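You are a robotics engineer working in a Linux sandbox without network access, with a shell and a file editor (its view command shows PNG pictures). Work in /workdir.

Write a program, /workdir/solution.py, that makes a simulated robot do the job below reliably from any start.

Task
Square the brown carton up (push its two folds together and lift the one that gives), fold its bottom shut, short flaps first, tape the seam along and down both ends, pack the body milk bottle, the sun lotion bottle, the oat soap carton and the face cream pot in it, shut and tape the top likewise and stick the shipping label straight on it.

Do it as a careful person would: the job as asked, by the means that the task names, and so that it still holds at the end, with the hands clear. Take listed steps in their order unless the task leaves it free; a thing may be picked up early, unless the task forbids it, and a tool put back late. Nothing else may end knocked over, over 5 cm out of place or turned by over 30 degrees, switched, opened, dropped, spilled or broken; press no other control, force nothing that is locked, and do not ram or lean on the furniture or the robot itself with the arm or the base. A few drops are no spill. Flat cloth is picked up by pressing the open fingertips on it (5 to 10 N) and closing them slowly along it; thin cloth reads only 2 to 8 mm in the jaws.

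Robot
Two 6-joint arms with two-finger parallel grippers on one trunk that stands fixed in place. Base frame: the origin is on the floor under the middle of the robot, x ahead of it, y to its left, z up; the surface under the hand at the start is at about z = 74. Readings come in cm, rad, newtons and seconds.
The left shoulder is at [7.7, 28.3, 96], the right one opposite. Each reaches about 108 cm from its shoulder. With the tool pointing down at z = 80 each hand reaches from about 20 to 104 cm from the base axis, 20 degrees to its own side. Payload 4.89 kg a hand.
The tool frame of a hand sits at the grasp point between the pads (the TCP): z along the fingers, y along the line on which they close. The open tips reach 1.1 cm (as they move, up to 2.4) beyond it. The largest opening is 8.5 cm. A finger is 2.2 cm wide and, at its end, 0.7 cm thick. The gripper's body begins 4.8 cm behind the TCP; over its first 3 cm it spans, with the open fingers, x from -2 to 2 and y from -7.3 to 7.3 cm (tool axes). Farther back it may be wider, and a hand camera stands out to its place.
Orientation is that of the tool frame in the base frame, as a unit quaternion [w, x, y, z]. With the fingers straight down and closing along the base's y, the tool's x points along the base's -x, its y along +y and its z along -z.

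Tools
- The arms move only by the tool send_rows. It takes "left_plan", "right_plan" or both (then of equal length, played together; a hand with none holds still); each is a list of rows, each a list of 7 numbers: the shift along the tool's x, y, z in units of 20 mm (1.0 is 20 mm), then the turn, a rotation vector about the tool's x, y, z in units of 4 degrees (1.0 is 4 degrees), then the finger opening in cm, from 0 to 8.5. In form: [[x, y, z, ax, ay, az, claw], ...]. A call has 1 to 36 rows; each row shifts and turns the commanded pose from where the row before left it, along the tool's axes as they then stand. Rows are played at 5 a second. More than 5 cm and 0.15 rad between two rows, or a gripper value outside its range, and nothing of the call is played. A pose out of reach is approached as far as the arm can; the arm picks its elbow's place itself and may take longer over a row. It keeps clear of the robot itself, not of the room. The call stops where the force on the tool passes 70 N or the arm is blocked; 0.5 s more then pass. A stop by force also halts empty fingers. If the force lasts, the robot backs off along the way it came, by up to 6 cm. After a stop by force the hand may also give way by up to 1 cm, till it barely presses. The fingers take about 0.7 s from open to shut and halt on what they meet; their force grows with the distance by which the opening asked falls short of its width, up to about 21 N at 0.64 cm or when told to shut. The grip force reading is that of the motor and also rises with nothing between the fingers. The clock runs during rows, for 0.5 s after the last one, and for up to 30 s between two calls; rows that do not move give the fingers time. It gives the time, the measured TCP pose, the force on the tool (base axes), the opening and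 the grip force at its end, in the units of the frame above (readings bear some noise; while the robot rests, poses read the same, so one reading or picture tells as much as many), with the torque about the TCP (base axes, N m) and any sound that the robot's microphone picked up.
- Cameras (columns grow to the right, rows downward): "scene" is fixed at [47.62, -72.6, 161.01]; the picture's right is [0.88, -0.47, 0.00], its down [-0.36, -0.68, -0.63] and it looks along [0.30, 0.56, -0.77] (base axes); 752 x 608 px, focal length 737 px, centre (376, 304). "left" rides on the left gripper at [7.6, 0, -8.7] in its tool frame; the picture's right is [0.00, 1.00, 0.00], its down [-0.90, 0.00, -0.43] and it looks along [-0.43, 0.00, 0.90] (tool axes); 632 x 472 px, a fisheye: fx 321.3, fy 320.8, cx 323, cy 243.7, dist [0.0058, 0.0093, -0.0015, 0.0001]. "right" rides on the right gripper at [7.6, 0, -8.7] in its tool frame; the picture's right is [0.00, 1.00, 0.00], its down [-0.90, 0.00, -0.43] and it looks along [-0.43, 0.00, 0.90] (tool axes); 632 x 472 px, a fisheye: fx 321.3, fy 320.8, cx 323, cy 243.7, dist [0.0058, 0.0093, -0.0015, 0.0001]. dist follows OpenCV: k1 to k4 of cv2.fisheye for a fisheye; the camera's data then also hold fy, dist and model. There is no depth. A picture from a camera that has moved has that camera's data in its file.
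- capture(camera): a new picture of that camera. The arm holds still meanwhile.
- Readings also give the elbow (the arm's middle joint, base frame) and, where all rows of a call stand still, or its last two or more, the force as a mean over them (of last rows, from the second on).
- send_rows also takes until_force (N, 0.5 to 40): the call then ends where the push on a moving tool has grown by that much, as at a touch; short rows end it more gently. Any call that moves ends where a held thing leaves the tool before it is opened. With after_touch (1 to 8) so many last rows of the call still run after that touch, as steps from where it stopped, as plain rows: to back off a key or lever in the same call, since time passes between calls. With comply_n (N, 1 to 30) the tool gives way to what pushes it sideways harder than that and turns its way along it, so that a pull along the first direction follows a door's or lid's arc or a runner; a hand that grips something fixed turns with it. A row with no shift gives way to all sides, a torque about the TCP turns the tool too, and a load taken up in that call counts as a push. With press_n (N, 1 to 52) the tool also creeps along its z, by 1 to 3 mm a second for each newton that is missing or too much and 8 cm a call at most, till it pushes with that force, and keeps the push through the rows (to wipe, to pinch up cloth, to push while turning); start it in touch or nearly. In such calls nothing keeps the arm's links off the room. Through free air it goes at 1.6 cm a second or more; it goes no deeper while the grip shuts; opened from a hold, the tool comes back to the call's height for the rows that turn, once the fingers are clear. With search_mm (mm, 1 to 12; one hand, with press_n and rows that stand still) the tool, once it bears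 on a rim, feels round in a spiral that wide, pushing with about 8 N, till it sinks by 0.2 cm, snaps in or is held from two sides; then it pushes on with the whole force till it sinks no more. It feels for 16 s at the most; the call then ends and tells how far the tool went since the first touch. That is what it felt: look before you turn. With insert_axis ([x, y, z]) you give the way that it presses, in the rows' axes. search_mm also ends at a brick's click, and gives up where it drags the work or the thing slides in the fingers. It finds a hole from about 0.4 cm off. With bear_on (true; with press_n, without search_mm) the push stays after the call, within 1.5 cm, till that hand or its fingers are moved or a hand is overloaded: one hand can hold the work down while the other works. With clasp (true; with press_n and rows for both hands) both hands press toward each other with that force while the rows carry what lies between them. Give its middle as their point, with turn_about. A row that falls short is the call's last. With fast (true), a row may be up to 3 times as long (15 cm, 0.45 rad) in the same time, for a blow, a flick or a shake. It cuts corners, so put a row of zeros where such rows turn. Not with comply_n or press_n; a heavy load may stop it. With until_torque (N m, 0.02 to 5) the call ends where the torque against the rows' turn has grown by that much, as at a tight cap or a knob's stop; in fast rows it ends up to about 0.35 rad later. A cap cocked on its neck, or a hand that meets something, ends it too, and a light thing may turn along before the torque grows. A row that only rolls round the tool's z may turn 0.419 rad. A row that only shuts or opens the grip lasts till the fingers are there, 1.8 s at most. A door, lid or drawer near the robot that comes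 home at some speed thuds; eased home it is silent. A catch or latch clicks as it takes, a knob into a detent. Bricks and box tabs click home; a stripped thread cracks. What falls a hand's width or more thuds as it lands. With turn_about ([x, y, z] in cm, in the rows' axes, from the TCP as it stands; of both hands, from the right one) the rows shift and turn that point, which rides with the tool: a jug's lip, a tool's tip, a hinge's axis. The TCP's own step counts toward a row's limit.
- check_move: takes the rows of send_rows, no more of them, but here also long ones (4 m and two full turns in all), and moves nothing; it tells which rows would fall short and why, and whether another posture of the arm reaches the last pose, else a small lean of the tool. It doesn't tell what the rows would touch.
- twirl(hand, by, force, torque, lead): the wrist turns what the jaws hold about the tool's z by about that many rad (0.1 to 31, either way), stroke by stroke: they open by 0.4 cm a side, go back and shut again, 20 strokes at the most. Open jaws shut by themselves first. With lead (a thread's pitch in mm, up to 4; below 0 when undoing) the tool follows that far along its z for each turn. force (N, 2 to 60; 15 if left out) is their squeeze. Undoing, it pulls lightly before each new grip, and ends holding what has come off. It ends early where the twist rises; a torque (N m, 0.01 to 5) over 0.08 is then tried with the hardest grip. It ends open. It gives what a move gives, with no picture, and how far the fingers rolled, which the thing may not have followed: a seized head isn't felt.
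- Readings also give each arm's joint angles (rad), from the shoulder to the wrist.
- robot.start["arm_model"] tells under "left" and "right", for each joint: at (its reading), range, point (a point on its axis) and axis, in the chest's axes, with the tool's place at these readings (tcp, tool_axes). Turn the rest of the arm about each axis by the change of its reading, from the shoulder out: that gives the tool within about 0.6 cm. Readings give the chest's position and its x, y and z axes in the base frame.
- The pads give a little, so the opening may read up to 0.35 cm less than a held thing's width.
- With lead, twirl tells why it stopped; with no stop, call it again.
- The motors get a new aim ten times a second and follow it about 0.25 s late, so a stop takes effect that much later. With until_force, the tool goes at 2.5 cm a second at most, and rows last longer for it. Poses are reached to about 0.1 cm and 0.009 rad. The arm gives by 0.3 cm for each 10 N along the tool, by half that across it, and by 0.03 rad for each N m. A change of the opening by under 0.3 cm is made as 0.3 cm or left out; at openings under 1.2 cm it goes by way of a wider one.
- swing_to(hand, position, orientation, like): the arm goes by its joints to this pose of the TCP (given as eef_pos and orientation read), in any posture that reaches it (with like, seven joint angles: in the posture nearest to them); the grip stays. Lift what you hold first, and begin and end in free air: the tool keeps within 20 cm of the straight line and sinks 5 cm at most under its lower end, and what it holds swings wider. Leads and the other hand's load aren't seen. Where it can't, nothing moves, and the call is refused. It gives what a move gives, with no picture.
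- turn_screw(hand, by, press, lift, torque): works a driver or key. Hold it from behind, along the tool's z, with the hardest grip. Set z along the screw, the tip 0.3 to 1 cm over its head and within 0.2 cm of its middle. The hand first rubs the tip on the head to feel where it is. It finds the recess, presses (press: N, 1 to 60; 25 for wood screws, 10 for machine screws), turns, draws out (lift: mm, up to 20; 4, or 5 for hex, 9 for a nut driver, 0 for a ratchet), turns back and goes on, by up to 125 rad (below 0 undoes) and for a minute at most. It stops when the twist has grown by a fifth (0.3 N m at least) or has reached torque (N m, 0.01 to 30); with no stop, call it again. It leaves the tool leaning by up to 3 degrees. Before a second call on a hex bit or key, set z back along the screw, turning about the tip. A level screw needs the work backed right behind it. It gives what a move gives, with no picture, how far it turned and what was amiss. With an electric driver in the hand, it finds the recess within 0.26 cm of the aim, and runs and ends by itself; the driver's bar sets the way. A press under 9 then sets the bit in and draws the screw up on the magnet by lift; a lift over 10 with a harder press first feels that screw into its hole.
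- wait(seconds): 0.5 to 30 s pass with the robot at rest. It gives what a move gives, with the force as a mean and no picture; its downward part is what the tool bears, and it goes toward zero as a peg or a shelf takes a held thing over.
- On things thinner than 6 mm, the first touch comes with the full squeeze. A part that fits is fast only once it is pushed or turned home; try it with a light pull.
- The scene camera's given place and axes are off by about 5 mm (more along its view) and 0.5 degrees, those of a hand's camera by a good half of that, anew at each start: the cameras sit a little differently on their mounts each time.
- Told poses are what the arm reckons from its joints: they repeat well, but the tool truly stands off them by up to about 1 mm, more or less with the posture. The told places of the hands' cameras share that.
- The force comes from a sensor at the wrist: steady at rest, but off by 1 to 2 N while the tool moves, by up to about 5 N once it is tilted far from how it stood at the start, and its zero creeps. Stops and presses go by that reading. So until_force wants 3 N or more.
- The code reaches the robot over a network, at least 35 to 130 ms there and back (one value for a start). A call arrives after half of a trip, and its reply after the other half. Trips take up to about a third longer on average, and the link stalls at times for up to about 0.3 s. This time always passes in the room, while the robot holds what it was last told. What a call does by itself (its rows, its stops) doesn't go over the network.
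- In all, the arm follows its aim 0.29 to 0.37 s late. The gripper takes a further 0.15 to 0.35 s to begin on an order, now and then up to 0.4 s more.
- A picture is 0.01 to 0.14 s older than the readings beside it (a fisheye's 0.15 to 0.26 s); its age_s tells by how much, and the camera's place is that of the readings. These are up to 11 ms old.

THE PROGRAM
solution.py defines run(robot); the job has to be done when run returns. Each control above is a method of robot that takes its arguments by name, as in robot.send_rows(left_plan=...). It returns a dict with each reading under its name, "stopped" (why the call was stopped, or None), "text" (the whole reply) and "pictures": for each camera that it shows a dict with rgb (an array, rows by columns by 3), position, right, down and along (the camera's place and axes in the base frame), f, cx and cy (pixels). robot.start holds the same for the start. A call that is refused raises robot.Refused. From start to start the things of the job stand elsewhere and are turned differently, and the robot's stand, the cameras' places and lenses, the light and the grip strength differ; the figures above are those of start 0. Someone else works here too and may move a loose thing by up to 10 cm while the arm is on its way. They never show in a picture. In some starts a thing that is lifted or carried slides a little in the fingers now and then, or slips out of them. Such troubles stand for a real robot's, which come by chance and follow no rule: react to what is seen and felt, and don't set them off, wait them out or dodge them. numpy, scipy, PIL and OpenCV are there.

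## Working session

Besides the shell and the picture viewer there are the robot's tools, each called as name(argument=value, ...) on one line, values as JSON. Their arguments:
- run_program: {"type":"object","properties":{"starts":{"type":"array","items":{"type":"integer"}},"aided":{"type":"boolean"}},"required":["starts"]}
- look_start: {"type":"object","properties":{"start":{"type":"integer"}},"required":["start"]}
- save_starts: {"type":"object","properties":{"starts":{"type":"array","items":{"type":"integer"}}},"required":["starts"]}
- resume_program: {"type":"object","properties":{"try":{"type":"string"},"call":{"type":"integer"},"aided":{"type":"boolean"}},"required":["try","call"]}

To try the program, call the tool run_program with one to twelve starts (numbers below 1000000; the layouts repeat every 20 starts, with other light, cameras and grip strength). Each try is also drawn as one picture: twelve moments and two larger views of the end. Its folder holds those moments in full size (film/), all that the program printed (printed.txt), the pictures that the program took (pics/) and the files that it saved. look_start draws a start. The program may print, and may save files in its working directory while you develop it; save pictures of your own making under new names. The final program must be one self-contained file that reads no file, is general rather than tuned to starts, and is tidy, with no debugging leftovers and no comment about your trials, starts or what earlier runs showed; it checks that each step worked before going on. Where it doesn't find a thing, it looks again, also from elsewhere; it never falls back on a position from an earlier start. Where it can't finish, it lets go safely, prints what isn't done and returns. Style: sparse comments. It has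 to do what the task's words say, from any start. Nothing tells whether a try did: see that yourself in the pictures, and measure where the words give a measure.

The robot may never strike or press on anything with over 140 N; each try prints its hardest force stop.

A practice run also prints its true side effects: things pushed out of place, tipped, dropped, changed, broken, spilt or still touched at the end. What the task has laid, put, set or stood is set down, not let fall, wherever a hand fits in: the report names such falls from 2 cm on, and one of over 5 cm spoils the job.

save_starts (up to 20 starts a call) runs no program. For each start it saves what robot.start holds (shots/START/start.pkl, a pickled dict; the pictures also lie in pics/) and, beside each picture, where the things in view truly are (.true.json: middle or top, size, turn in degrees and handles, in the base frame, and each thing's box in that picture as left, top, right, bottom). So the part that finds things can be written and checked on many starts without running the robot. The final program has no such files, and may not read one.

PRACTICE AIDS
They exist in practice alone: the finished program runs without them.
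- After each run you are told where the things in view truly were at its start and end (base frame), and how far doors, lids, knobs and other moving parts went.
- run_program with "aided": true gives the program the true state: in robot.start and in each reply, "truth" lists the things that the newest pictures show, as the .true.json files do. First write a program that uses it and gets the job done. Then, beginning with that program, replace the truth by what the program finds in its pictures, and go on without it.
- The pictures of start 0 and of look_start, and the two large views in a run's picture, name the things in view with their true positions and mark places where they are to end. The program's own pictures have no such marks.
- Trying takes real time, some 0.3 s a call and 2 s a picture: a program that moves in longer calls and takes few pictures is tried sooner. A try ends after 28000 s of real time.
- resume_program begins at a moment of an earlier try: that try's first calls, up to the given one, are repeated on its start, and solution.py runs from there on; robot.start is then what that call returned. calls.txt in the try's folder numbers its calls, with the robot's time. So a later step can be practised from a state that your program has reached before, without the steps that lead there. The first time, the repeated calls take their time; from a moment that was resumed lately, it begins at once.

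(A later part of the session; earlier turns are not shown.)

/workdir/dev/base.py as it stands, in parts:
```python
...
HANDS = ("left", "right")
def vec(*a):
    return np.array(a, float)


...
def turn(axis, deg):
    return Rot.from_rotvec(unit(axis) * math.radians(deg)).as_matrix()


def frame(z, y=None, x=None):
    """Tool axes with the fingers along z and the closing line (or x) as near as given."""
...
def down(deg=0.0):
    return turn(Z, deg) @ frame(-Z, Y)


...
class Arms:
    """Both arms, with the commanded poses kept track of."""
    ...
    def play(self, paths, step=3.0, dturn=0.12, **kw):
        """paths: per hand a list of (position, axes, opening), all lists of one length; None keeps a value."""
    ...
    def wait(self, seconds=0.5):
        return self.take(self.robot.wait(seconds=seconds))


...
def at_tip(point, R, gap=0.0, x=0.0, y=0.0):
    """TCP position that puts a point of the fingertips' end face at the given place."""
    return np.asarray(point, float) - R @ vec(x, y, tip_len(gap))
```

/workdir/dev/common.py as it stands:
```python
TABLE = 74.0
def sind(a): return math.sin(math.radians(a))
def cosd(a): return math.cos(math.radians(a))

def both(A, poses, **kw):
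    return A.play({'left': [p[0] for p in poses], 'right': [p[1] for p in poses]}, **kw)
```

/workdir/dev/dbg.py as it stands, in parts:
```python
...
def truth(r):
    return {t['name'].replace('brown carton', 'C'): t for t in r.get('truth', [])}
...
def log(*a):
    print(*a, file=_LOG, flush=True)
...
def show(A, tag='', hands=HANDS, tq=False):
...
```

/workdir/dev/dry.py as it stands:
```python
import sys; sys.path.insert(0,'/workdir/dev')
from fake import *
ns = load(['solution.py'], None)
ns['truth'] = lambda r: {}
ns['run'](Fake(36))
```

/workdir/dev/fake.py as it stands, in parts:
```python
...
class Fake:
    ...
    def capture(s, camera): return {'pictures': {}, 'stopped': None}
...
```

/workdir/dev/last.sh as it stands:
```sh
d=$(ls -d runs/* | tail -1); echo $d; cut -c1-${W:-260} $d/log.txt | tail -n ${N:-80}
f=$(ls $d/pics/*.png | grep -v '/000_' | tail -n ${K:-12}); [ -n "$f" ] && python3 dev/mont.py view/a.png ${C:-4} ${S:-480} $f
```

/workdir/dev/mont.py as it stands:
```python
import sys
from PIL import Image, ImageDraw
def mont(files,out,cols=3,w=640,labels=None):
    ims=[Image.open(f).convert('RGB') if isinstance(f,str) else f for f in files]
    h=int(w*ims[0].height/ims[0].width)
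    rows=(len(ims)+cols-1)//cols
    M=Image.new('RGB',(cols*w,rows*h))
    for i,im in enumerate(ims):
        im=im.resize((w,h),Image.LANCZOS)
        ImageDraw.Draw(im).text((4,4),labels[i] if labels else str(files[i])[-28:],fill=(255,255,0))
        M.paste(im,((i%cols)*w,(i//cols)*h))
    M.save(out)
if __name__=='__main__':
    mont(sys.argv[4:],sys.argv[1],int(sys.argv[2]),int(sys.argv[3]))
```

run_program(starts=[8], aided=true)

```text
start 8: the program ran to its end; ended at 31 s after 17 calls; force stops 2, the hardest at 86 N; side effects: ship goods was pushed out of place; picture: runs/012_start8/film.png
truly, at the start (base frame, cm): brown carton middle [54.8, 6.2, 74.2], turned -90.0 degrees; body milk bottle middle [70.2, 44.4, 75.7], turned -35.0 degrees; brown carton inside top [50.3, 6.2, 81.8], turned -90.0 degrees; sun lotion bottle middle [77.1, 39.6, 75.7], turned -35.0 degrees; oat soap carton middle [62.2, 32.8, 75.9], turned -35.0 degrees; face cream pot middle [69.1, 28.0, 76.4], turned -35.0 degrees; shipping label middle [56.3, -44.0, 81.5], turned -90.0 degrees; brown carton back wall middle [54.8, -8.8, 75.1], turned to 178.0 degrees (shut 90.0, open 0.0); brown carton right wall middle [54.8, -12.3, 74.4], turned to 2.0 degrees (shut 90.0, open 0.0); brown carton back top flap middle [63.7, -8.8, 75.1], turned to 0.0 degrees (shut 90.0, open 0.0); brown carton back bottom flap middle [45.9, -8.8, 75.1], turned to 0.0 degrees (shut 90.0, open 0.0); brown carton right top flap middle [63.3, -12.3, 74.4], turned to -0.0 degrees (shut 90.0, open 0.0); brown carton right bottom flap middle [46.3, -12.3, 74.4], turned to -0.0 degrees (shut 90.0, open 0.0); yellow kit tray middle [69.9, 36.6, 74.9], turned -35.0 degrees; red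 tape gun middle [56.8, -29.5, 76.9], turned 0.0 degrees; brown carton front top flap middle [63.7, 6.2, 74.2], turned to 0.0 degrees (shut 90.0, open 0.0)
truly, at the end (base frame, cm): body milk bottle middle [71.1, 52.4, 75.7], turned -26.0 degrees; brown carton inside top [52.4, 16.3, 81.8], turned -96.0 degrees; sun lotion bottle middle [78.6, 48.7, 75.7], turned -26.0 degrees; oat soap carton middle [64.9, 39.8, 75.9], turned -26.0 degrees; face cream pot middle [72.4, 36.1, 76.4], turned -26.0 degrees; shipping label middle [56.3, -44.0, 81.5], turned -90.0 degrees; brown carton right wall middle [54.8, -2.6, 74.4], turned to 2.0 degrees (shut 90.0, open 0.0); brown carton back wall middle [55.2, 0.9, 75.1], turned to 178.0 degrees (shut 90.0, open 0.0); brown carton left bottom flap middle [48.8, 20.2, 74.9], turned to -0.6 degrees (shut 90.0, open 0.0); brown carton left wall middle [57.3, 19.3, 74.8], turned to 2.0 degrees (shut 90.0, open 0.0); brown carton right bottom flap middle [46.4, -1.7, 74.4], turned to 0.2 degrees (shut 90.0, open 0.0); brown carton front bottom flap middle [48.1, 16.8, 74.2], turned to 0.7 degrees (shut 90.0, open 0.0); brown carton back bottom flap middle [46.4, 1.9, 75.1], turned to 0.2 degrees (shut 90.0, open 0.0); brown carton right top flap middle [63.2, -3.6, 74.5], turned to 0.1 degrees (shut 90.0, open 0.0); brown carton back top flap middle [64.0, -0.1, 75.1], turned to 0.3 degrees (shut 90.0, open 0.0); brown carton left top flap middle [65.7, 18.3, 74.8], turned to 0.5 degrees (shut 90.0, open 0.0)
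truly, parts that move: brown carton back wall turns from 90 (shut) to 0 (open) degrees: 178 at the start, 178 to 178 on the way, 178 at the end; brown carton right wall turns from 90 (shut) to 0 (open) degrees: 2 at the start, 2 to 2 on the way, 2 at the end; brown carton back top flap turns from 90 (shut) to 0 (open) degrees: 0 at the start, 0 to 0.3 on the way, 0.3 at the end; brown carton back bottom flap turns from 90 (shut) to 0 (open) degrees: 0 at the start, 0 to 0.2 on the way, 0.2 at the end; brown carton right top flap turns from 90 (shut) to 0 (open) degrees: -0 at the start, -0 to 0.1 on the way, 0.1 at the end; brown carton right bottom flap turns from 90 (shut) to 0 (open) degrees: -0 at the start, -0 to 0.2 on the way, 0.2 at the end; brown carton front top flap turns from 90 (shut) to 0 (open) degrees: 0 at the start, -0.8 to 0 on the way, -0.1 at the end; brown carton left wall turns from 90 (shut) to 0 (open) degrees: 2 at the start, 2 to 2 on the way, 2 at the end
```

```bash
cd /workdir; W=200 C=4 bash dev/last.sh
```

```text
runs/012_start8
5 down: l(53.0 19.4 76.2) F(0.5 0.4 1.6) g5.0 r(53.0 -18.9 77.2) F(0.0 0.1 0.3) g5.0 W2 C(54.8 6.2 74.2)-90/0 
7 push: l(53.0 18.2 76.2) F(0.4 31.4 2.6) g5.0 r(53.1 -17.8 77.2) F(0.2 -31.0 -0.5) g5.4 W2 C(54.8 6.2 74.2)-90/0 
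9 lift: l(53.0 18.2 76.2) F(0.3 32.7 2.6) g5.0 r(53.2 -17.8 79.0) F(0.2 -31.4 0.9) g5.4 W2 C(54.9 6.1 74.8)-90/3 
11 lift: l(53.0 17.0 76.1) F(0.6 7.2 -1.0) g5.0 r(53.0 -17.2 83.5) F(-0.1 -7.3 2.0) g5.1 W2 C(54.8 5.1 76.8)-90/14 
14 up: l(53.0 12.8 76.3) F(0.3 43.3 -3.8) g5.0 r(53.2 -16.5 90.3) F(-0.5 -34.9 18.4) g5.6 W2 C(54.9 1.6 79.9)-89/29 
16 up: l(53.1 11.8 76.3) F(-0.2 3.2 1.1) g5.0 r(53.4 -17.1 91.5) F(1.3 -3.9 0.1) g5.5 W2 C(55.0 0.6 80.5)-89/31 ['stopped in row 5 (left hand): the force on the tool passed its limit a']
{'name': 'brown carton back wall', 'centre': [55.2, -11.7, 89.1], 'moves': 'turns', 'axis': [-1.0, -0.01, 0.0], 'pivot': [55.3, -21.2, 94.6], 'now': 178.0, 'shut_open': [90.0, 0.0]}
18 press: l(53.2 12.2 76.4) F(-0.4 -0.1 1.8) g5.0 r(53.7 -16.3 92.1) F(0.5 -1.4 -0.2) g6.9 W2 C(55.2 0.7 80.1)-89/33 ['stopped in row 7 (right hand): the force on the tool passed its limit ']
{'name': 'brown carton back wall', 'centre': [55.4, -11.4, 88.9], 'moves': 'turns', 'axis': [-1.0, -0.02, 0.0], 'pivot': [55.6, -20.8, 94.7], 'now': 178.0, 'shut_open': [90.0, 0.0]}
20 left away: l(53.0 19.3 90.3) F(0.4 0.7 -0.1) g5.0 r(53.7 -16.4 92.1) F(0.4 0.4 -0.6) g5.6 W2 C(55.3 2.7 79.4)-89/29 
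23 bend: r(53.0 -7.3 88.0) F(-0.8 -2.7 0.6) g5.0 W2 C(55.9 13.0 78.4)-94/23 
25 bend: r(53.0 -3.6 86.5) F(-0.3 -3.2 2.4) g5.2 W2 C(57.0 17.1 78.0)-97/20 
27 bend: r(53.1 -0.8 85.1) F(-0.6 -5.1 7.7) g5.4 W2 C(57.2 20.3 77.6)-97/17 
31 back: l(53.0 19.3 90.3) F(0.1 0.9 -0.4) g5.0 r(53.0 -7.5 88.3) F(0.3 0.6 -0.3) g5.0 W2  
{'name': 'brown carton back wall', 'centre': [55.2, 0.9, 75.1], 'moves': 'turns', 'axis': [-0.99, 0.11, 0.0], 'pivot': [54.0, -10.1, 74.9], 'now': 178.0, 'shut_open': [90.0, 0.0]}
```

View /workdir/view/a.png

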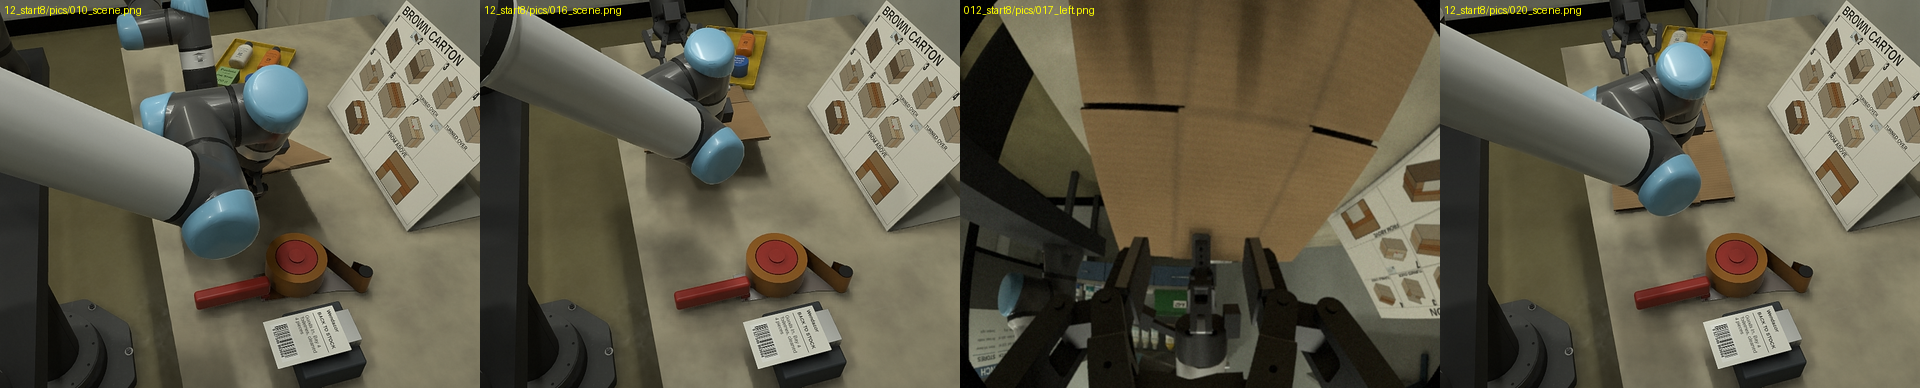

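```bash
cd /workdir; for r in 002 003 004 005 006 007; do echo == $r; f=runs/${r}_start8/log.txt; [ -f $f ] || f=runs/${r}_start8/printed.txt; head -n 7 $f | cut -c1-230; done
```

```text
== 002
['Refused', 'start']
{'brown carton': {'name': 'brown carton', 'centre': [54.8, 6.2, 74.2], 'size': [22.0, 10.1, 0.4], 'yaw': -90.0, 'tilt': 0, 'foot_top_z': [74.0, 74.3]}, 'body milk bottle': {'name': 'body milk bottle', 'centre': [70.2, 44.4, 75.7],
right [ 72.66192717  -6.76977763 103.72684402] clock: 2.0
left_eef_pos: [55.09, 35.92, 100.87]
left_orientation: [0.0, 0.0, 1.0, 0.0]
left_contact_force: [0.2, 0.2, -0.3]
left_ft_torque: [-0.03, 0.02, 0.0]
== 003
6.6 touch: r p[ 74.04 -10.03  76.45] F[ 0.  -0.2  1.3] T[ 0.06 -0.03  0.03] g0.00/31 batofl=0 ritofl=-0 bawa=178 frtofl=0 riwa=2 letofl=0 lewa=2 ([54.8, 6.2, 74.2], -90.0, 0) {'stopped': "stopped in row 10 (right hand): the force 
7.7 wait: r p[ 74.04 -10.03  76.45] F[-0.28 -0.3   0.33] T[ 0.03 -0.05  0.01] g0.00/31 batofl=0 ritofl=-0 bawa=178 frtofl=0 riwa=2 letofl=0 lewa=2 ([54.8, 6.2, 74.2], -90.0, 0) 
8.8 push .5: r p[ 74.04 -10.02  76.44] F[-3.6 -1.7 10.2] T[0.03 0.02 0.01] g0.00/30 batofl=0 ritofl=-0 bawa=178 frtofl=0 riwa=2 letofl=0 lewa=2 ([54.8, 6.2, 74.2], -90.0, 0) 
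10.4 wait: r p[ 74.04 -10.02  76.44] F[-3.41 -1.46 10.25] T[0.   0.02 0.01] g0.00/31 batofl=0 ritofl=-0 bawa=178 frtofl=0 riwa=2 letofl=0 lewa=2 ([54.8, 6.2, 74.2], -90.0, 0) 
11.8 zero: r p[ 74.04 -10.02  76.44] F[-3.39 -1.45 10.28] T[0.02 0.03 0.02] g0.00/31 batofl=0 ritofl=-0 bawa=178 frtofl=0 riwa=2 letofl=0 lewa=2 ([54.8, 6.2, 74.2], -90.0, 0) 
13.2 zero: r p[ 74.04 -10.02  76.44] F[-3.4  -1.48 10.26] T[0.02 0.04 0.02] g0.00/31 batofl=0 ritofl=-0 bawa=178 frtofl=0 riwa=2 letofl=0 lewa=2 ([54.8, 6.2, 74.2], -90.0, 0) 
14.6 left moves: r p[ 74.04 -10.02  76.44] F[-3.5 -1.6 10.4] T[0.02 0.04 0.01] g0.00/30 batofl=0 ritofl=-0 bawa=178 frtofl=0 riwa=2 letofl=0 lewa=2 ([54.8, 6.2, 74.2], -90.0, 0) 
== 004
5.6 : l p[54.94 20.03 99.98] F[-0.1 -0.1  0.5] T[-0.01  0.    0.  ] g8.52/0 | r p[ 49.95 -12.04 100.01] F[ 0.9  0.3 -0.1] T[-0.02  0.07  0.1 ] g0.00/31 babofl=0 bawa=178 ribofl=-0 riwa=2 lewa=2 letofl=0 lebofl=0 batofl=0 ritofl=-0
[[-0.    1.    0.  ]
 [ 0.91  0.   -0.42]
 [-0.42 -0.   -0.91]] [[-0. -1.  0.]
 [-1.  0.  0.]
 [ 0.  0. -1.]]
19.6 down: l p[54.77 18.57 76.45] F[0.4 0.2 0.8] T[-0.01  0.05  0.  ] g5.00/0 | r p[ 54.79 -21.86  76.2 ] F[ 0.3 -0.2 -0.1] T[0.02 0.04 0.02] g4.96/0 lewa=2 riwa=2 lebofl=0 letofl=0 ribofl=-0 ritofl=-0 bawa=178 frbofl=0 ([54.8, 6.
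== 005
7 : l(55.0 25.0 100.0) F(-0.4 0.4 0.1) g8.5 r(55.0 -3.0 106.0) F(1.6 0.4 0.0) g8.5 W2 C(54.8 6.2 74.2)-90/0 
19 down: l(54.8 19.3 76.3) F(0.2 0.4 0.6) g5.0 r(54.8 -21.8 76.2) F(0.3 -0.2 0.2) g5.0 W2 C(54.8 6.2 74.2)-90/0 
20 left in: l(54.8 18.7 76.3) F(0.0 -0.2 0.2) g5.0 r(54.8 -21.8 76.2) F(0.2 -0.3 0.1) g5.0 W2 C(54.8 6.2 74.2)-90/0 
22 touch: l(54.8 18.9 76.2) F(0.5 1.0 0.3) g5.0 r(54.8 -20.4 76.2) F(0.1 -0.3 -0.3) g5.0 W2 C(54.9 6.7 74.2)-90/0 ['stopped in row 8 (right hand): the force on the tool changed by as muc']
23 push: l(54.9 18.8 76.2) F(-0.2 4.1 0.2) g5.0 r(54.8 -20.4 76.2) F(0.1 -3.8 -0.3) g5.0 W2 C(54.9 6.7 74.2)-90/0 
24 push: l(54.8 18.8 76.2) F(0.6 9.7 0.5) g5.0 r(54.8 -20.4 76.2) F(0.2 -9.4 0.2) g5.0 W2 C(54.8 6.7 74.2)-90/0 
25 push: l(54.8 18.8 76.2) F(0.3 13.4 1.0) g5.0 r(54.8 -20.4 76.2) F(-0.1 -12.4 0.6) g5.0 W2 C(54.9 6.7 74.2)-90/0 
== 006
5 down: l(54.9 19.3 76.2) F(0.1 0.4 1.4) g5.0 r(54.9 -21.9 76.3) F(-0.1 0.4 0.5) g5.0 W2 C(54.8 6.2 74.2)-90/0 
6 push: l(54.8 18.3 76.2) F(0.3 12.4 1.8) g5.0 r(54.8 -20.8 76.2) F(-0.6 -12.3 1.0) g5.0 W2 C(54.8 6.2 74.2)-90/0 
7 arc 5: l(54.8 18.3 76.2) F(0.4 13.1 1.7) g5.0 r(54.8 -20.8 76.9) F(0.0 -13.5 -0.9) g5.0 W2 C(54.8 6.2 74.4)-90/1 
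8 arc 10: l(54.8 18.4 76.2) F(0.5 12.6 1.7) g5.0 r(54.8 -20.7 78.2) F(0.0 -13.3 -0.2) g5.0 W2 C(54.8 6.3 74.7)-90/3 
9 arc 15: l(54.8 18.4 76.2) F(0.6 11.7 1.4) g5.0 r(54.8 -20.5 79.5) F(-0.1 -12.7 0.1) g5.0 W2 C(54.8 6.4 75.1)-90/5 
10 arc 20: l(54.8 18.6 76.2) F(0.4 13.0 1.8) g5.0 r(54.8 -20.3 80.6) F(0.1 -15.1 1.0) g5.0 W2 C(54.8 6.5 75.5)-90/7 
12 arc 30: l(54.8 18.9 76.2) F(1.0 20.2 1.5) g5.0 r(54.9 -19.6 83.0) F(-0.2 -23.0 3.6) g5.0 W2 C(54.8 7.0 76.2)-90/11 
== 007
5 down: l(54.9 19.4 76.2) F(0.3 0.4 1.7) g5.0 r(54.8 -21.9 76.1) F(-0.6 -0.4 1.8) g5.0 W2 C(54.8 6.2 74.2)-90/0 
6 push: l(54.8 18.3 76.2) F(-0.1 31.9 2.5) g5.0 r(54.8 -20.8 76.1) F(-0.8 -30.4 1.9) g5.0 W2 C(54.8 6.2 74.2)-90/0 
8 lift: l(54.8 18.3 76.2) F(-0.4 29.9 2.3) g5.0 r(54.8 -20.6 78.2) F(-1.3 -29.4 2.3) g5.0 W10 C(54.9 6.2 74.2)-90/0 
11 lift: l(54.8 18.5 76.2) F(0.0 10.3 1.4) g5.0 r(54.8 -19.1 82.9) F(0.2 -10.0 2.3) g5.0 W29 C(54.8 6.3 74.2)-90/0 
16 up: l(54.8 19.7 76.5) F(-0.3 2.6 -1.5) g5.0 r(54.7 -3.0 89.6) F(0.1 -1.6 0.4) g5.0 W105 C(54.8 6.6 74.9)-90/4 
19 back: l(54.8 19.6 76.2) F(0.0 -0.4 -0.3) g5.0 r(54.8 -18.7 84.8) F(0.6 0.1 -0.3) g5.0 W43 C(54.9 6.1 74.2)-90/0 
21 away: l(54.8 19.6 94.2) F(0.0 -0.6 -0.6) g5.0 r(54.7 -18.6 102.8) F(0.0 0.0 -0.6) g5.0 W43 C(54.9 6.1 74.2)-90/0 
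```

```bash
cd /workdir; for r in 004 005 006; do echo == $r; f=runs/${r}_start8/log.txt; [ -f $f ] || f=runs/${r}_start8/printed.txt; tail -n +7 $f | head -n 12| sed -e 's/T\[[^]]*\]//g' -e 's/[a-z]*fl=-\?[0-9]* //g' | cut -c1-200; done
```

```text
== 004
19.6 down: l p[54.77 18.57 76.45] F[0.4 0.2 0.8]  g5.00/0 | r p[ 54.79 -21.86  76.2 ] F[ 0.3 -0.2 -0.1]  g4.96/0 lewa=2 riwa=2 bawa=178 ([54.8, 6.2, 74.2], -90.0, 0) 
20.6 left in: l p[54.72 18.02 76.51] F[0.7 1.1 1.3]  g5.00/0 | r p[ 54.79 -21.86  76.2 ] F[ 0.2 -0.1  0.1]  g4.96/0 lewa=2 riwa=2 bawa=178 ([54.8, 6.0, 74.2], -90.0, 0) 
22.3 touch: l p[54.75 18.1  76.59] F[0.8 1.2 1.5]  g5.00/1 | r p[ 54.83 -21.06  76.2 ] F[-0.1 -0.3 -0.1]  g4.96/0 lewa=2 riwa=2 bawa=178 ([54.8, 6.2, 74.2], -90.0, 0) {'stopped': "stopped in row 5 (ri
23.5 push: l p[54.74 18.1  76.59] F[0.5 1.1 1.3]  g5.00/0 | r p[ 54.8  -20.9   76.22] F[-0.3 -1.1  0. ]  g4.96/0 lewa=2 riwa=2 bawa=178 ([54.8, 6.2, 74.2], -90.0, 0) 
24.5 push: l p[54.74 18.12 76.59] F[0.4 1.9 1.4]  g5.00/1 | r p[ 54.82 -20.85  76.22] F[-0.2 -3.3 -0.3]  g4.96/0 lewa=2 riwa=2 bawa=178 ([54.8, 6.3, 74.2], -90.0, 0) 
25.5 push: l p[54.75 18.15 76.62] F[0.2 3.6 2.1]  g5.00/1 | r p[ 54.78 -20.74  76.19] F[ 0.  -4.6 -0.1]  g4.96/0 lewa=2 riwa=2 bawa=178 ([54.8, 6.4, 74.2], -90.0, 0) 
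26.5 arc 4: l p[54.73 18.17 76.61] F[0.1 4.3 2.7]  g5.00/1 | r p[ 54.83 -20.64  76.71] F[ 0.2 -5.  -0.9]  g4.96/0 lewa=2 riwa=2 bawa=178 ([54.8, 6.4, 74.3], -90.0, 1) 
27.5 arc 7: l p[54.73 18.19 76.63] F[-0.3  4.8  2.7]  g5.00/0 | r p[ 54.75 -20.58  77.5 ] F[ 0.  -4.3 -0.7]  g4.96/0 lewa=2 riwa=2 bawa=178 ([54.7, 6.5, 74.5], -90.0, 2) 
28.5 arc 10: l p[54.73 18.2  76.63] F[-0.4  5.3  3.1]  g5.00/1 | r p[ 54.79 -20.53  78.28] F[ 0.2 -5.4 -0.9]  g4.96/0 lewa=2 riwa=2 bawa=178 ([54.8, 6.5, 74.8], -90.0, 3) 
29.7 arc 15: l p[54.73 18.26 76.68] F[-0.1  6.9  3.7]  g5.00/1 | r p[ 54.82 -20.31  79.61] F[-0.3 -8.7 -0.3]  g4.96/0 lewa=2 riwa=2 bawa=178 ([54.8, 6.6, 75.2], -90.0, 5) 
31.0 arc 20: l p[54.77 18.3  76.75] F[-0.1  7.9  4.4]  g5.04/1 | r p[ 54.81 -20.03  80.77] F[-0.1 -9.4  0.2]  g4.96/0 lewa=2 riwa=2 bawa=178 ([54.8, 6.8, 75.5], -90.0, 7) 
32.4 arc 30: l p[54.79 18.45 76.87] F[-0.2 11.4  7.7]  g5.04/2 | r p[ 54.86 -19.04  83.3 ] F[  0.3 -15.9   2.5]  g4.96/0 lewa=2 riwa=2 bawa=178 ([54.8, 7.5, 76.3], -90.0, 11) 
== 005
25 push: l(54.8 18.8 76.2) F(0.3 13.4 1.0) g5.0 r(54.8 -20.4 76.2) F(-0.1 -12.4 0.6) g5.0 W2 C(54.9 6.7 74.2)-90/0 
26 push: l(54.9 18.8 76.2) F(-0.7 19.6 1.4) g5.0 r(54.8 -20.4 76.2) F(0.3 -19.3 0.6) g5.0 W2 C(54.9 6.7 74.2)-90/0 
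27 push: l(54.9 18.8 76.2) F(-0.8 23.0 1.7) g5.0 r(54.8 -20.4 76.2) F(-0.8 -22.3 0.7) g5.0 W2 C(54.9 6.7 74.2)-90/0 
28 push: l(54.9 18.7 76.2) F(0.2 26.0 1.7) g5.0 r(54.9 -20.4 76.2) F(-0.7 -25.9 0.9) g5.0 W2 C(54.9 6.7 74.2)-90/0 
29 push: l(54.9 18.7 76.3) F(0.8 31.9 1.8) g5.0 r(54.9 -20.3 76.2) F(-0.3 -32.7 1.2) g5.0 W2 C(54.9 6.7 74.2)-90/0 
30 lift: l(54.8 18.7 76.3) F(0.5 32.2 2.0) g5.0 r(54.9 -20.3 76.5) F(-0.2 -32.3 -0.1) g5.0 W3 C(54.9 6.7 74.2)-90/0 
31 lift: l(54.8 18.7 76.3) F(0.5 31.5 1.8) g5.0 r(54.9 -20.3 77.0) F(-0.1 -29.8 0.5) g5.0 W5 C(54.9 6.7 74.2)-90/0 
32 lift: l(54.8 18.7 76.3) F(0.4 31.5 1.9) g5.0 r(54.9 -20.3 77.4) F(-0.3 -29.7 1.6) g5.0 W7 C(54.9 6.7 74.2)-90/0 
33 lift: l(54.8 18.7 76.3) F(0.3 31.2 1.7) g5.0 r(54.9 -20.3 77.8) F(-0.3 -29.2 1.8) g5.0 W8 C(54.9 6.7 74.2)-90/0 
34 lift: l(54.8 18.7 76.3) F(0.3 30.8 1.7) g5.0 r(54.9 -20.2 78.2) F(-0.6 -28.7 1.6) g5.0 W10 C(54.9 6.7 74.2)-90/0 
35 lift: l(54.8 18.6 76.3) F(0.1 29.1 1.6) g5.0 r(54.9 -20.2 78.6) F(-0.2 -26.8 1.8) g5.0 W11 C(54.9 6.6 74.2)-90/0 
36 lift: l(54.8 18.6 76.3) F(0.0 27.9 1.4) g5.0 r(54.9 -20.2 79.0) F(-0.3 -25.5 2.4) g5.0 W13 C(54.9 6.5 74.2)-90/0 
== 006
12 arc 30: l(54.8 18.9 76.2) F(1.0 20.2 1.5) g5.0 r(54.9 -19.6 83.0) F(-0.2 -23.0 3.6) g5.0 W2 C(54.8 7.0 76.2)-90/11 
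13 arc 40: l(54.8 19.4 76.2) F(1.2 32.9 1.6) g5.0 r(54.9 -18.6 85.2) F(-0.1 -37.9 8.5) g5.0 W2 C(54.8 7.6 76.8)-90/14 
15 arc 50: l(54.8 19.9 76.1) F(0.3 50.7 2.6) g5.0 r(55.0 -17.4 87.3) F(-0.4 -58.1 17.6) g5.1 W2 C(54.9 8.3 77.4)-90/17 
16 arc 60: l(54.8 20.4 76.2) F(-0.9 4.9 1.8) g5.0 r(55.0 -16.7 88.0) F(0.2 -5.2 0.3) g5.0 W2 C(54.9 8.8 77.7)-90/19 ['stopped in row 3 (right hand): the force on the tool passed its limit ', 'stops so
17 arc 70: l(54.9 21.1 76.2) F(-1.2 5.8 2.7) g5.0 r(55.2 -15.7 89.3) F(0.4 -5.4 0.8) g4.9 W2 C(55.0 9.5 78.1)-89/20 ['stopped in row 5 (right hand): the force on the tool passed its limit ', 'stops so
19 arc 80: l(54.9 21.9 76.2) F(-0.4 3.2 0.5) g5.0 r(55.3 -14.7 90.3) F(0.2 -4.6 0.9) g4.9 W2 C(55.0 10.2 78.6)-89/22 ['stopped in row 6 (right hand): the force on the tool passed its limit ', 'stops s
22 arc 90: l(54.9 19.2 76.5) F(0.2 2.4 -2.6) g5.0 r(54.8 -6.0 89.8) F(0.2 -1.9 0.8) g4.9 W94 C(54.9 6.2 74.8)-90/3 ['stops so far:3, the hardest at 95 N']
25 back: l(54.9 18.4 76.2) F(0.3 0.7 0.1) g5.0 r(54.8 -15.8 86.6) F(-0.2 -0.3 0.1) g4.9 W50 C(54.8 6.1 74.2)-90/0 ['stops so far:3, the hardest at 95 N']
28 : l(54.9 18.4 76.2) F(0.2 0.6 -0.0) g5.0 r(54.8 -15.8 86.6) F(-0.0 -0.7 0.1) g4.9 W50 C(54.8 6.1 74.2)-90/0 ['stops so far:3, the hardest at 95 N']
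31 arc 70: l(54.9 18.7 76.5) F(0.2 1.4 -0.8) g5.0 r(54.8 -11.1 89.1) F(0.1 -1.4 0.1) g4.9 W74 C(54.8 5.9 74.6)-90/1 ['stops so far:3, the hardest at 95 N']
32 arc 80: l(54.9 18.9 76.5) F(0.5 0.9 -1.5) g5.0 r(54.8 -8.6 89.7) F(0.0 -1.7 0.2) g4.9 W84 C(54.8 5.9 74.7)-90/2 ['stops so far:3, the hardest at 95 N']
33 arc 90: l(54.9 19.2 76.5) F(0.3 1.3 -0.7) g5.0 r(54.9 -5.9 89.8) F(-0.1 -1.9 -0.2) g4.9 W95 C(54.9 6.1 74.8)-90/3 ['stops so far:3, the hardest at 95 N']
```

```bash
cd /workdir; cat > dev/t9.py <<'E'
def run(robot):
    A = Arms(robot)
    x0, yl = 53.0, 17.2
    def pose(zr, tl, s, lift=0.0, up=0.0, t=22, g=5.0):
        R = turn(X, -tl) @ down(-90)
        L = (at_tip(vec(x0, yl - s, TABLE + 0.12 + 2.2 * sind(tl) + up), R, 5.0, x=-1.1), R, 5.0)
        R = turn(X, t) @ down(0)
        return L, (at_tip(vec(x0, yl - 37 + s + lift ** 2 / 30, zr + lift + up), R, g, y=-g / 2), R, g)
    both(A, [pose(75, 0, -1, up=15), pose(75, 0, -1)])
    for tl in (4, 0):
        for s in (0.4, 0.85):
            for zr in (74.55, 74.75, 74.95):
                both(A, [pose(zr, tl, -0.5), pose(zr, tl, -0.5), pose(zr, tl, s)], step=0.5); show(A, 'tl%d s%.1f z%.2f' % (tl, s, zr))
                both(A, [pose(zr, tl, s, 1.5)], step=0.3); show(A, '      lift')
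                both(A, [pose(zr, tl, s), pose(zr, tl, -0.5)], step=0.5)
E
cat dev/base.py dev/dbg.py dev/common.py dev/t9.py > solution.py
```

```text
(no output)
```

run_program(starts=[8], aided=true)

```text
start 8: the program ran to its end; ended at 75 s after 37 calls; force stops 0; side effects: none; picture: runs/013_start8/film.png
truly, at the start (base frame, cm): brown carton middle [54.8, 6.2, 74.2], turned -90.0 degrees; body milk bottle middle [70.2, 44.4, 75.7], turned -35.0 degrees; brown carton inside top [50.3, 6.2, 81.8], turned -90.0 degrees; sun lotion bottle middle [77.1, 39.6, 75.7], turned -35.0 degrees; oat soap carton middle [62.2, 32.8, 75.9], turned -35.0 degrees; face cream pot middle [69.1, 28.0, 76.4], turned -35.0 degrees; shipping label middle [56.3, -44.0, 81.5], turned -90.0 degrees; brown carton back wall middle [54.8, -8.8, 75.1], turned to 178.0 degrees (shut 90.0, open 0.0); brown carton right wall middle [54.8, -12.3, 74.4], turned to 2.0 degrees (shut 90.0, open 0.0); brown carton back top flap middle [63.7, -8.8, 75.1], turned to 0.0 degrees (shut 90.0, open 0.0); brown carton back bottom flap middle [45.9, -8.8, 75.1], turned to 0.0 degrees (shut 90.0, open 0.0); brown carton right top flap middle [63.3, -12.3, 74.4], turned to -0.0 degrees (shut 90.0, open 0.0); brown carton right bottom flap middle [46.3, -12.3, 74.4], turned to -0.0 degrees (shut 90.0, open 0.0); yellow kit tray middle [69.9, 36.6, 74.9], turned -35.0 degrees; red tape gun middle [56.8, -29.5, 76.9], turned 0.0 degrees; brown carton front top flap middle [63.7, 6.2, 74.2], turned to 0.0 degrees (shut 90.0, open 0.0)
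truly, at the end (base frame, cm): brown carton middle [55.1, 6.2, 74.2], turned -90.0 degrees; body milk bottle middle [70.2, 44.4, 75.7], turned -35.0 degrees; brown carton inside top [50.6, 6.2, 81.8], turned -90.0 degrees; sun lotion bottle middle [77.1, 39.6, 75.7], turned -35.0 degrees; oat soap carton middle [62.2, 32.8, 75.9], turned -35.0 degrees; face cream pot middle [69.1, 28.0, 76.4], turned -35.0 degrees; shipping label middle [56.3, -44.0, 81.5], turned -90.0 degrees; brown carton right wall middle [55.0, -12.3, 74.4], turned to 2.0 degrees (shut 90.0, open 0.0); brown carton left wall middle [55.1, 9.7, 74.8], turned to 2.0 degrees (shut 90.0, open 0.0); brown carton right bottom flap middle [46.5, -12.3, 74.4], turned to -0.0 degrees (shut 90.0, open 0.0); brown carton back wall middle [55.0, -8.8, 75.1], turned to 178.0 degrees (shut 90.0, open 0.0); brown carton left bottom flap middle [46.6, 9.7, 74.8], turned to 0.0 degrees (shut 90.0, open 0.0); red tape gun middle [56.8, -29.5, 76.9], turned 0.0 degrees; brown carton back bottom flap middle [46.1, -8.8, 75.1], turned to 0.0 degrees (shut 90.0, open 0.0); brown carton right top flap middle [63.5, -12.4, 74.4], turned to -0.0 degrees (shut 90.0, open 0.0); brown carton left top flap middle [63.6, 9.7, 74.8], turned to 0.0 degrees (shut 90.0, open 0.0)
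truly, parts that move: brown carton back wall turns from 90 (shut) to 0 (open) degrees: 178 at the start, 171.6 to 178 on the way, 178 at the end; brown carton right wall turns from 90 (shut) to 0 (open) degrees: 2 at the start, 2 to 8.4 on the way, 2 at the end; brown carton back top flap turns from 90 (shut) to 0 (open) degrees: 0 at the start, 0 to 0 on the way, 0 at the end; brown carton back bottom flap turns from 90 (shut) to 0 (open) degrees: 0 at the start, 0 to 0 on the way, 0 at the end; brown carton right top flap turns from 90 (shut) to 0 (open) degrees: -0 at the start, -0 to -0 on the way, -0 at the end; brown carton right bottom flap turns from 90 (shut) to 0 (open) degrees: -0 at the start, -0 to -0 on the way, -0 at the end; brown carton front top flap turns from 90 (shut) to 0 (open) degrees: 0 at the start, 0 to 0 on the way, 0 at the end; brown carton left wall turns from 90 (shut) to 0 (open) degrees: 2 at the start, 2 to 8.4 on the way, 2 at the end
```

```bash
cd /workdir; W=200 C=4 bash dev/last.sh
```

```text
runs/013_start8
6 tl4 s0.4 z74.55: l(53.1 18.4 76.3) F(0.2 9.8 0.9) g5.0 r(53.0 -18.1 77.4) F(0.1 -9.1 -0.8) g5.2 W2 C(54.9 6.2 74.2)-90/0 
8       lift: l(53.0 18.4 76.3) F(0.5 9.7 0.5) g5.0 r(53.1 -18.0 78.9) F(0.3 -9.2 -0.3) g5.2 W2 C(54.9 6.2 74.6)-90/2 
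12 tl4 s0.4 z74.75: l(53.1 18.4 76.3) F(0.0 10.0 0.8) g5.0 r(53.0 -18.1 77.6) F(0.2 -9.3 0.0) g5.2 W2 C(54.9 6.1 74.2)-90/0 
14       lift: l(53.0 18.4 76.3) F(-0.2 10.7 0.8) g5.0 r(53.0 -18.0 79.1) F(0.2 -9.8 -0.5) g5.2 W4 C(54.8 6.2 74.5)-90/2 
18 tl4 s0.4 z74.95: l(53.1 18.3 76.3) F(1.1 9.7 0.4) g5.0 r(53.1 -18.1 77.9) F(0.6 -9.8 -0.9) g5.2 W2 C(54.9 6.1 74.2)-90/0 
20       lift: l(53.0 18.4 76.3) F(0.9 10.6 0.0) g5.0 r(53.0 -18.0 79.4) F(0.6 -10.2 -0.8) g5.2 W2 C(54.9 6.2 74.6)-90/2 
23 tl4 s0.8 z74.55: l(53.0 18.2 76.3) F(0.2 21.7 2.8) g5.0 r(53.1 -18.1 77.6) F(0.1 -21.1 -0.2) g5.3 W2 C(54.9 6.1 74.2)-90/0 
25       lift: l(53.0 18.2 76.3) F(-0.1 21.8 3.3) g5.0 r(53.1 -17.9 79.1) F(0.4 -21.5 0.5) g5.3 W8 C(54.9 6.1 74.2)-90/0 
29 tl4 s0.8 z74.75: l(53.0 18.3 76.3) F(-0.7 22.0 1.8) g5.0 r(53.1 -18.0 77.8) F(0.4 -21.0 -0.2) g5.3 W2 C(54.9 6.1 74.2)-90/0 
31       lift: l(53.0 18.2 76.3) F(-0.3 20.9 1.6) g5.0 r(53.1 -17.9 79.3) F(-0.2 -19.6 0.9) g5.3 W8 C(55.0 6.1 74.2)-90/0 
35 tl4 s0.8 z74.95: l(53.1 18.3 76.3) F(-0.3 21.7 1.2) g5.0 r(53.1 -18.0 78.0) F(0.1 -20.5 -0.3) g5.3 W2 C(54.9 6.1 74.2)-90/0 
38       lift: l(53.1 18.3 76.3) F(-0.4 21.0 1.2) g5.0 r(53.1 -17.9 79.5) F(0.0 -19.2 0.9) g5.3 W8 C(54.9 6.1 74.2)-90/0 
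41 tl0 s0.4 z74.55: l(53.0 18.2 76.2) F(0.0 11.1 0.8) g5.0 r(53.1 -18.1 77.6) F(0.1 -10.1 -0.5) g5.2 W2 C(54.9 6.2 74.2)-90/0 
43       lift: l(53.0 18.2 76.2) F(-0.4 11.2 0.7) g5.0 r(53.1 -18.0 79.1) F(0.2 -9.7 -0.3) g5.2 W2 C(54.9 6.2 74.6)-90/2 
47 tl0 s0.4 z74.75: l(53.0 18.3 76.2) F(1.0 10.8 1.0) g5.0 r(53.0 -18.1 77.8) F(0.4 -10.3 -0.9) g5.2 W2 C(54.9 6.2 74.2)-90/0 
49       lift: l(53.0 18.3 76.2) F(1.3 10.8 0.7) g5.0 r(53.1 -18.0 79.3) F(0.2 -9.9 -0.1) g5.2 W2 C(54.9 6.2 74.6)-90/2 
53 tl0 s0.4 z74.95: l(53.0 18.2 76.2) F(-0.3 10.0 1.9) g5.0 r(53.1 -18.1 78.0) F(0.1 -9.4 -0.5) g5.2 W2 C(54.9 6.2 74.2)-90/0 
55       lift: l(53.0 18.2 76.2) F(-0.1 10.2 1.2) g5.1 r(53.1 -18.0 79.6) F(0.5 -10.0 -0.7) g5.2 W2 C(55.0 6.2 74.6)-90/2 
58 tl0 s0.8 z74.55: l(53.1 18.1 76.3) F(-0.1 22.5 1.3) g5.0 r(53.1 -18.0 77.7) F(0.3 -21.7 -0.4) g5.3 W2 C(55.0 6.1 74.2)-90/0 
60       lift: l(53.1 18.1 76.3) F(-0.3 22.7 1.7) g5.0 r(53.1 -17.9 79.3) F(0.2 -21.1 1.3) g5.3 W8 C(55.0 6.1 74.2)-90/0 
64 tl0 s0.8 z74.75: l(53.0 18.1 76.2) F(-0.3 22.7 1.7) g5.0 r(53.1 -18.0 77.9) F(0.3 -21.4 -0.2) g5.3 W2 C(55.1 6.1 74.2)-90/0 
66       lift: l(53.0 18.1 76.2) F(0.0 22.7 2.1) g5.1 r(53.1 -17.9 79.5) F(0.4 -21.4 1.4) g5.3 W8 C(55.1 6.1 74.2)-90/0 
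70 tl0 s0.8 z74.95: l(53.0 18.1 76.2) F(0.5 22.2 1.6) g5.0 r(53.1 -18.0 78.2) F(0.4 -21.0 -0.1) g5.3 W2 C(55.1 6.1 74.2)-90/0 
72       lift: l(53.0 18.1 76.2) F(0.4 21.1 1.9) g5.0 r(53.1 -17.9 79.8) F(-0.2 -20.0 1.2) g5.3 W8 C(55.1 6.0 74.2)-90/0 
```

```bash
cd /workdir; cat > dev/t8.py <<'E'
def square(A, x0, yl):
    def pose(th, squeeze=0.0, press=0.0, up=0.0):
        y = yl - 11 * (1 - cosd(min(th, 90))) + 0.12 * max(0, th - 108)
        tl = float(np.clip((th - 50) * 0.75, 4, 44))
        R = turn(X, -tl) @ down(-90)
        hz = 0.12 + 2.2 * sind(tl)
        yy = y + (0.35 / sind(th) - (max(hz, 0.35 + 0.35 * cosd(th)) - 0.35) * cosd(th) / sind(th)) - squeeze
        L = (at_tip(vec(x0, yy, TABLE + hz + up), R, 5.0, x=-1.1), R, 5.0)
        R = turn(X, float(np.interp(th, [20, 100], [22, 6]))) @ down(0)
        c = vec(x0, y - 22 - 15 * cosd(th) + squeeze, TABLE + 0.25 + 15 * sind(th) - press + up)
        return L, (at_tip(c, R, 5.0, y=-2.5), R, 5.0)
    both(A, [pose(2, -0.8, up=15), pose(2, -0.8)]); show(A, 'down')
    both(A, [pose(2, 1.2)], step=0.5); show(A, 'push')
    both(A, [pose(5, 1.2), pose(10, 1.1)], step=0.4); show(A, 'lift')
    both(A, [pose(15, .9), pose(20, .6), pose(35, .3)], step=0.7); show(A, 'lift')
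    both(A, [pose(t, .2, .1) for t in range(40, 71, 10)], step=1.2); show(A, 'up')
    both(A, [pose(t, .1, .2) for t in range(80, 101, 10)], step=1.2); show(A, 'up'); log(truth(A.last).get('C back wall'))
    both(A, [pose(108, 0, .3)], step=0.6); show(A, 'press'); log(truth(A.last).get('C back wall'))
    robot = A.robot
    p, R, g = pose(108)[0]
    A.play({'left': [(p - 6 * R[:, 2] + 2 * Y, R, g), (p + 14 * Y + 14 * Z, R, g)]}); show(A, 'left away')
    for t in (120, 132, 142):
        A.play({'right': [pose(t - 6, 0, .2)[1], pose(t, 0, .1)[1]]}, step=1); show(A, 'bend', ['right'])
    robot.capture(camera='left')
    A.play({'right': [pose(t)[1] for t in (130, 120, 110)] + [pose(t, 0, -0.2)[1] for t in (100, 90, 80)] + [pose(80, -1, -3)[1]]}, step=1.2); A.wait(); show(A, 'back')
    log(truth(A.last).get('C back wall'))

def hold(c, across, half, sweep, lean=30, g=5.0):
    out = []
    for s in (1, -1):
        R = turn(across, sweep) @ frame(-Z * cosd(lean) - s * across * sind(lean), x=s * across)
        out.append((at_tip(c + s * across * half, R, g, x=-1.1), R, g))
    return out

def run(robot):
    A = Arms(robot)
    square(A, 53.0, 17.2)
    robot.capture(camera='scene')
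    T = truth(A.last); c = np.array(T['C']['centre']) + 7.7 * Z
    both(A, [[(A.aim[h][0] + 6 * Z, None, None) for h in HANDS], hold(c + 16 * Z, Y, 13.5, -45), hold(c, Y, 13.5, -45)]); show(A, 'beside')
    both(A, [hold(c, Y, 11.35 - 0.45, -45)], step=0.6); show(A, 'clasp', tq=True)
    e = vec(c[0] + 4, 0, TABLE + 12.65)
    both(A, [hold(c + 9 * Z, Y, 10.9, -45)] + [hold(c + 9 * Z + (e - c) * vec(1, 1, 0) * k / 6, Y, 10.9, -45 + 15 * k) for k in range(1, 7)], step=1.5); show(A, 'tip', tq=True)
    both(A, [hold(e + Z, Y, 10.9, 45), hold(e, Y, 10.9, 45)], step=0.8); show(A, 'set', tq=True)
    both(A, [hold(e, Y, 13.5, 45), hold(e + 6 * Z, Y, 18, 20), hold(e + 20 * Z, Y, 18, 0)]); show(A, 'free')
    robot.capture(camera='scene'); robot.capture(camera='left'); 
    for t in truth(A.last).values():
        if 'carton' in t['name'] and 'oat' not in t['name']: log(t)
E
cat dev/base.py dev/dbg.py dev/common.py dev/t8.py > solution.py; sed -i "s/ns\['truth'\] = .*/ns['truth'] = lambda r: {'C': {'centre': [54.8, 0, 74.2], 'name': 'x'}}/" dev/dry.py; python3 dev/dry.py
```

```text
  down: 
  push: 
  lift: 
  lift: 
  up: 
  up: 
  press: 
  left away: 
  bend: 
  bend: 
  bend: 
  back: 
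  beside: 
  clasp: 
  tip: 
  set: 
  free: 
```

run_program(starts=[8], aided=true)

```text
start 8: the program ran to its end; ended at 49 s after 22 calls; force stops 0; side effects: none; picture: runs/014_start8/film.png
truly, at the start (base frame, cm): brown carton middle [54.8, 6.2, 74.2], turned -90.0 degrees; body milk bottle middle [70.2, 44.4, 75.7], turned -35.0 degrees; brown carton inside top [50.3, 6.2, 81.8], turned -90.0 degrees; sun lotion bottle middle [77.1, 39.6, 75.7], turned -35.0 degrees; oat soap carton middle [62.2, 32.8, 75.9], turned -35.0 degrees; face cream pot middle [69.1, 28.0, 76.4], turned -35.0 degrees; shipping label middle [56.3, -44.0, 81.5], turned -90.0 degrees; brown carton back wall middle [54.8, -8.8, 75.1], turned to 178.0 degrees (shut 90.0, open 0.0); brown carton right wall middle [54.8, -12.3, 74.4], turned to 2.0 degrees (shut 90.0, open 0.0); brown carton back top flap middle [63.7, -8.8, 75.1], turned to 0.0 degrees (shut 90.0, open 0.0); brown carton back bottom flap middle [45.9, -8.8, 75.1], turned to 0.0 degrees (shut 90.0, open 0.0); brown carton right top flap middle [63.3, -12.3, 74.4], turned to -0.0 degrees (shut 90.0, open 0.0); brown carton right bottom flap middle [46.3, -12.3, 74.4], turned to -0.0 degrees (shut 90.0, open 0.0); yellow kit tray middle [69.9, 36.6, 74.9], turned -35.0 degrees; red tape gun middle [56.8, -29.5, 76.9], turned 0.0 degrees; brown carton front top flap middle [63.7, 6.2, 74.2], turned to 0.0 degrees (shut 90.0, open 0.0)
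truly, at the end (base frame, cm): brown carton middle [51.1, 0.0, 86.6], turned -90.0 degrees; sun lotion bottle middle [77.1, 39.6, 75.7], turned -35.0 degrees; oat soap carton middle [62.2, 32.8, 75.9], turned -35.0 degrees; face cream pot middle [69.1, 28.0, 76.4], turned -35.0 degrees; shipping label middle [56.3, -44.0, 81.5], turned -90.0 degrees; brown carton right bottom flap middle [58.8, -11.2, 95.1], turned to -0.0 degrees (shut 90.0, open 0.0); brown carton left bottom flap middle [58.7, 11.2, 95.1], turned to -0.0 degrees (shut 90.0, open 0.0); brown carton right wall middle [58.8, -11.2, 86.6], turned to 89.8 degrees (shut 90.0, open 0.0); brown carton left wall middle [58.7, 11.2, 86.6], turned to 89.8 degrees (shut 90.0, open 0.0); brown carton back bottom flap middle [66.4, 0.0, 95.5], turned to 0.0 degrees (shut 90.0, open 0.0); brown carton front bottom flap middle [51.1, 0.0, 95.5], turned to 0.1 degrees (shut 90.0, open 0.0); brown carton back wall middle [66.4, 0.0, 86.6], turned to 90.2 degrees (shut 90.0, open 0.0); brown carton right top flap middle [58.8, -11.2, 78.2], turned to -0.0 degrees (shut 90.0, open 0.0); brown carton left top flap middle [58.7, 11.2, 78.2], turned to -0.0 degrees (shut 90.0, open 0.0); red tape gun middle [56.8, -29.5, 76.9], turned 0.0 degrees; brown carton back top flap middle [66.4, 0.0, 77.8], turned to -0.0 degrees (shut 90.0, open 0.0)
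truly, parts that move: brown carton back wall turns from 90 (shut) to 0 (open) degrees: 178 at the start, 45 to 178 on the way, 90.2 at the end; brown carton right wall turns from 90 (shut) to 0 (open) degrees: 2 at the start, 2 to 135.1 on the way, 89.8 at the end; brown carton back top flap turns from 90 (shut) to 0 (open) degrees: 0 at the start, 0 to 0 on the way, -0 at the end; brown carton back bottom flap turns from 90 (shut) to 0 (open) degrees: 0 at the start, 0 to 0 on the way, 0 at the end; brown carton right top flap turns from 90 (shut) to 0 (open) degrees: -0 at the start, -0 to -0 on the way, -0 at the end; brown carton right bottom flap turns from 90 (shut) to 0 (open) degrees: -0 at the start, -0 to -0 on the way, -0 at the end; brown carton front top flap turns from 90 (shut) to 0 (open) degrees: 0 at the start, 0 to 0 on the way, 0 at the end; brown carton left wall turns from 90 (shut) to 0 (open) degrees: 2 at the start, 2 to 135.1 on the way, 89.8 at the end
```

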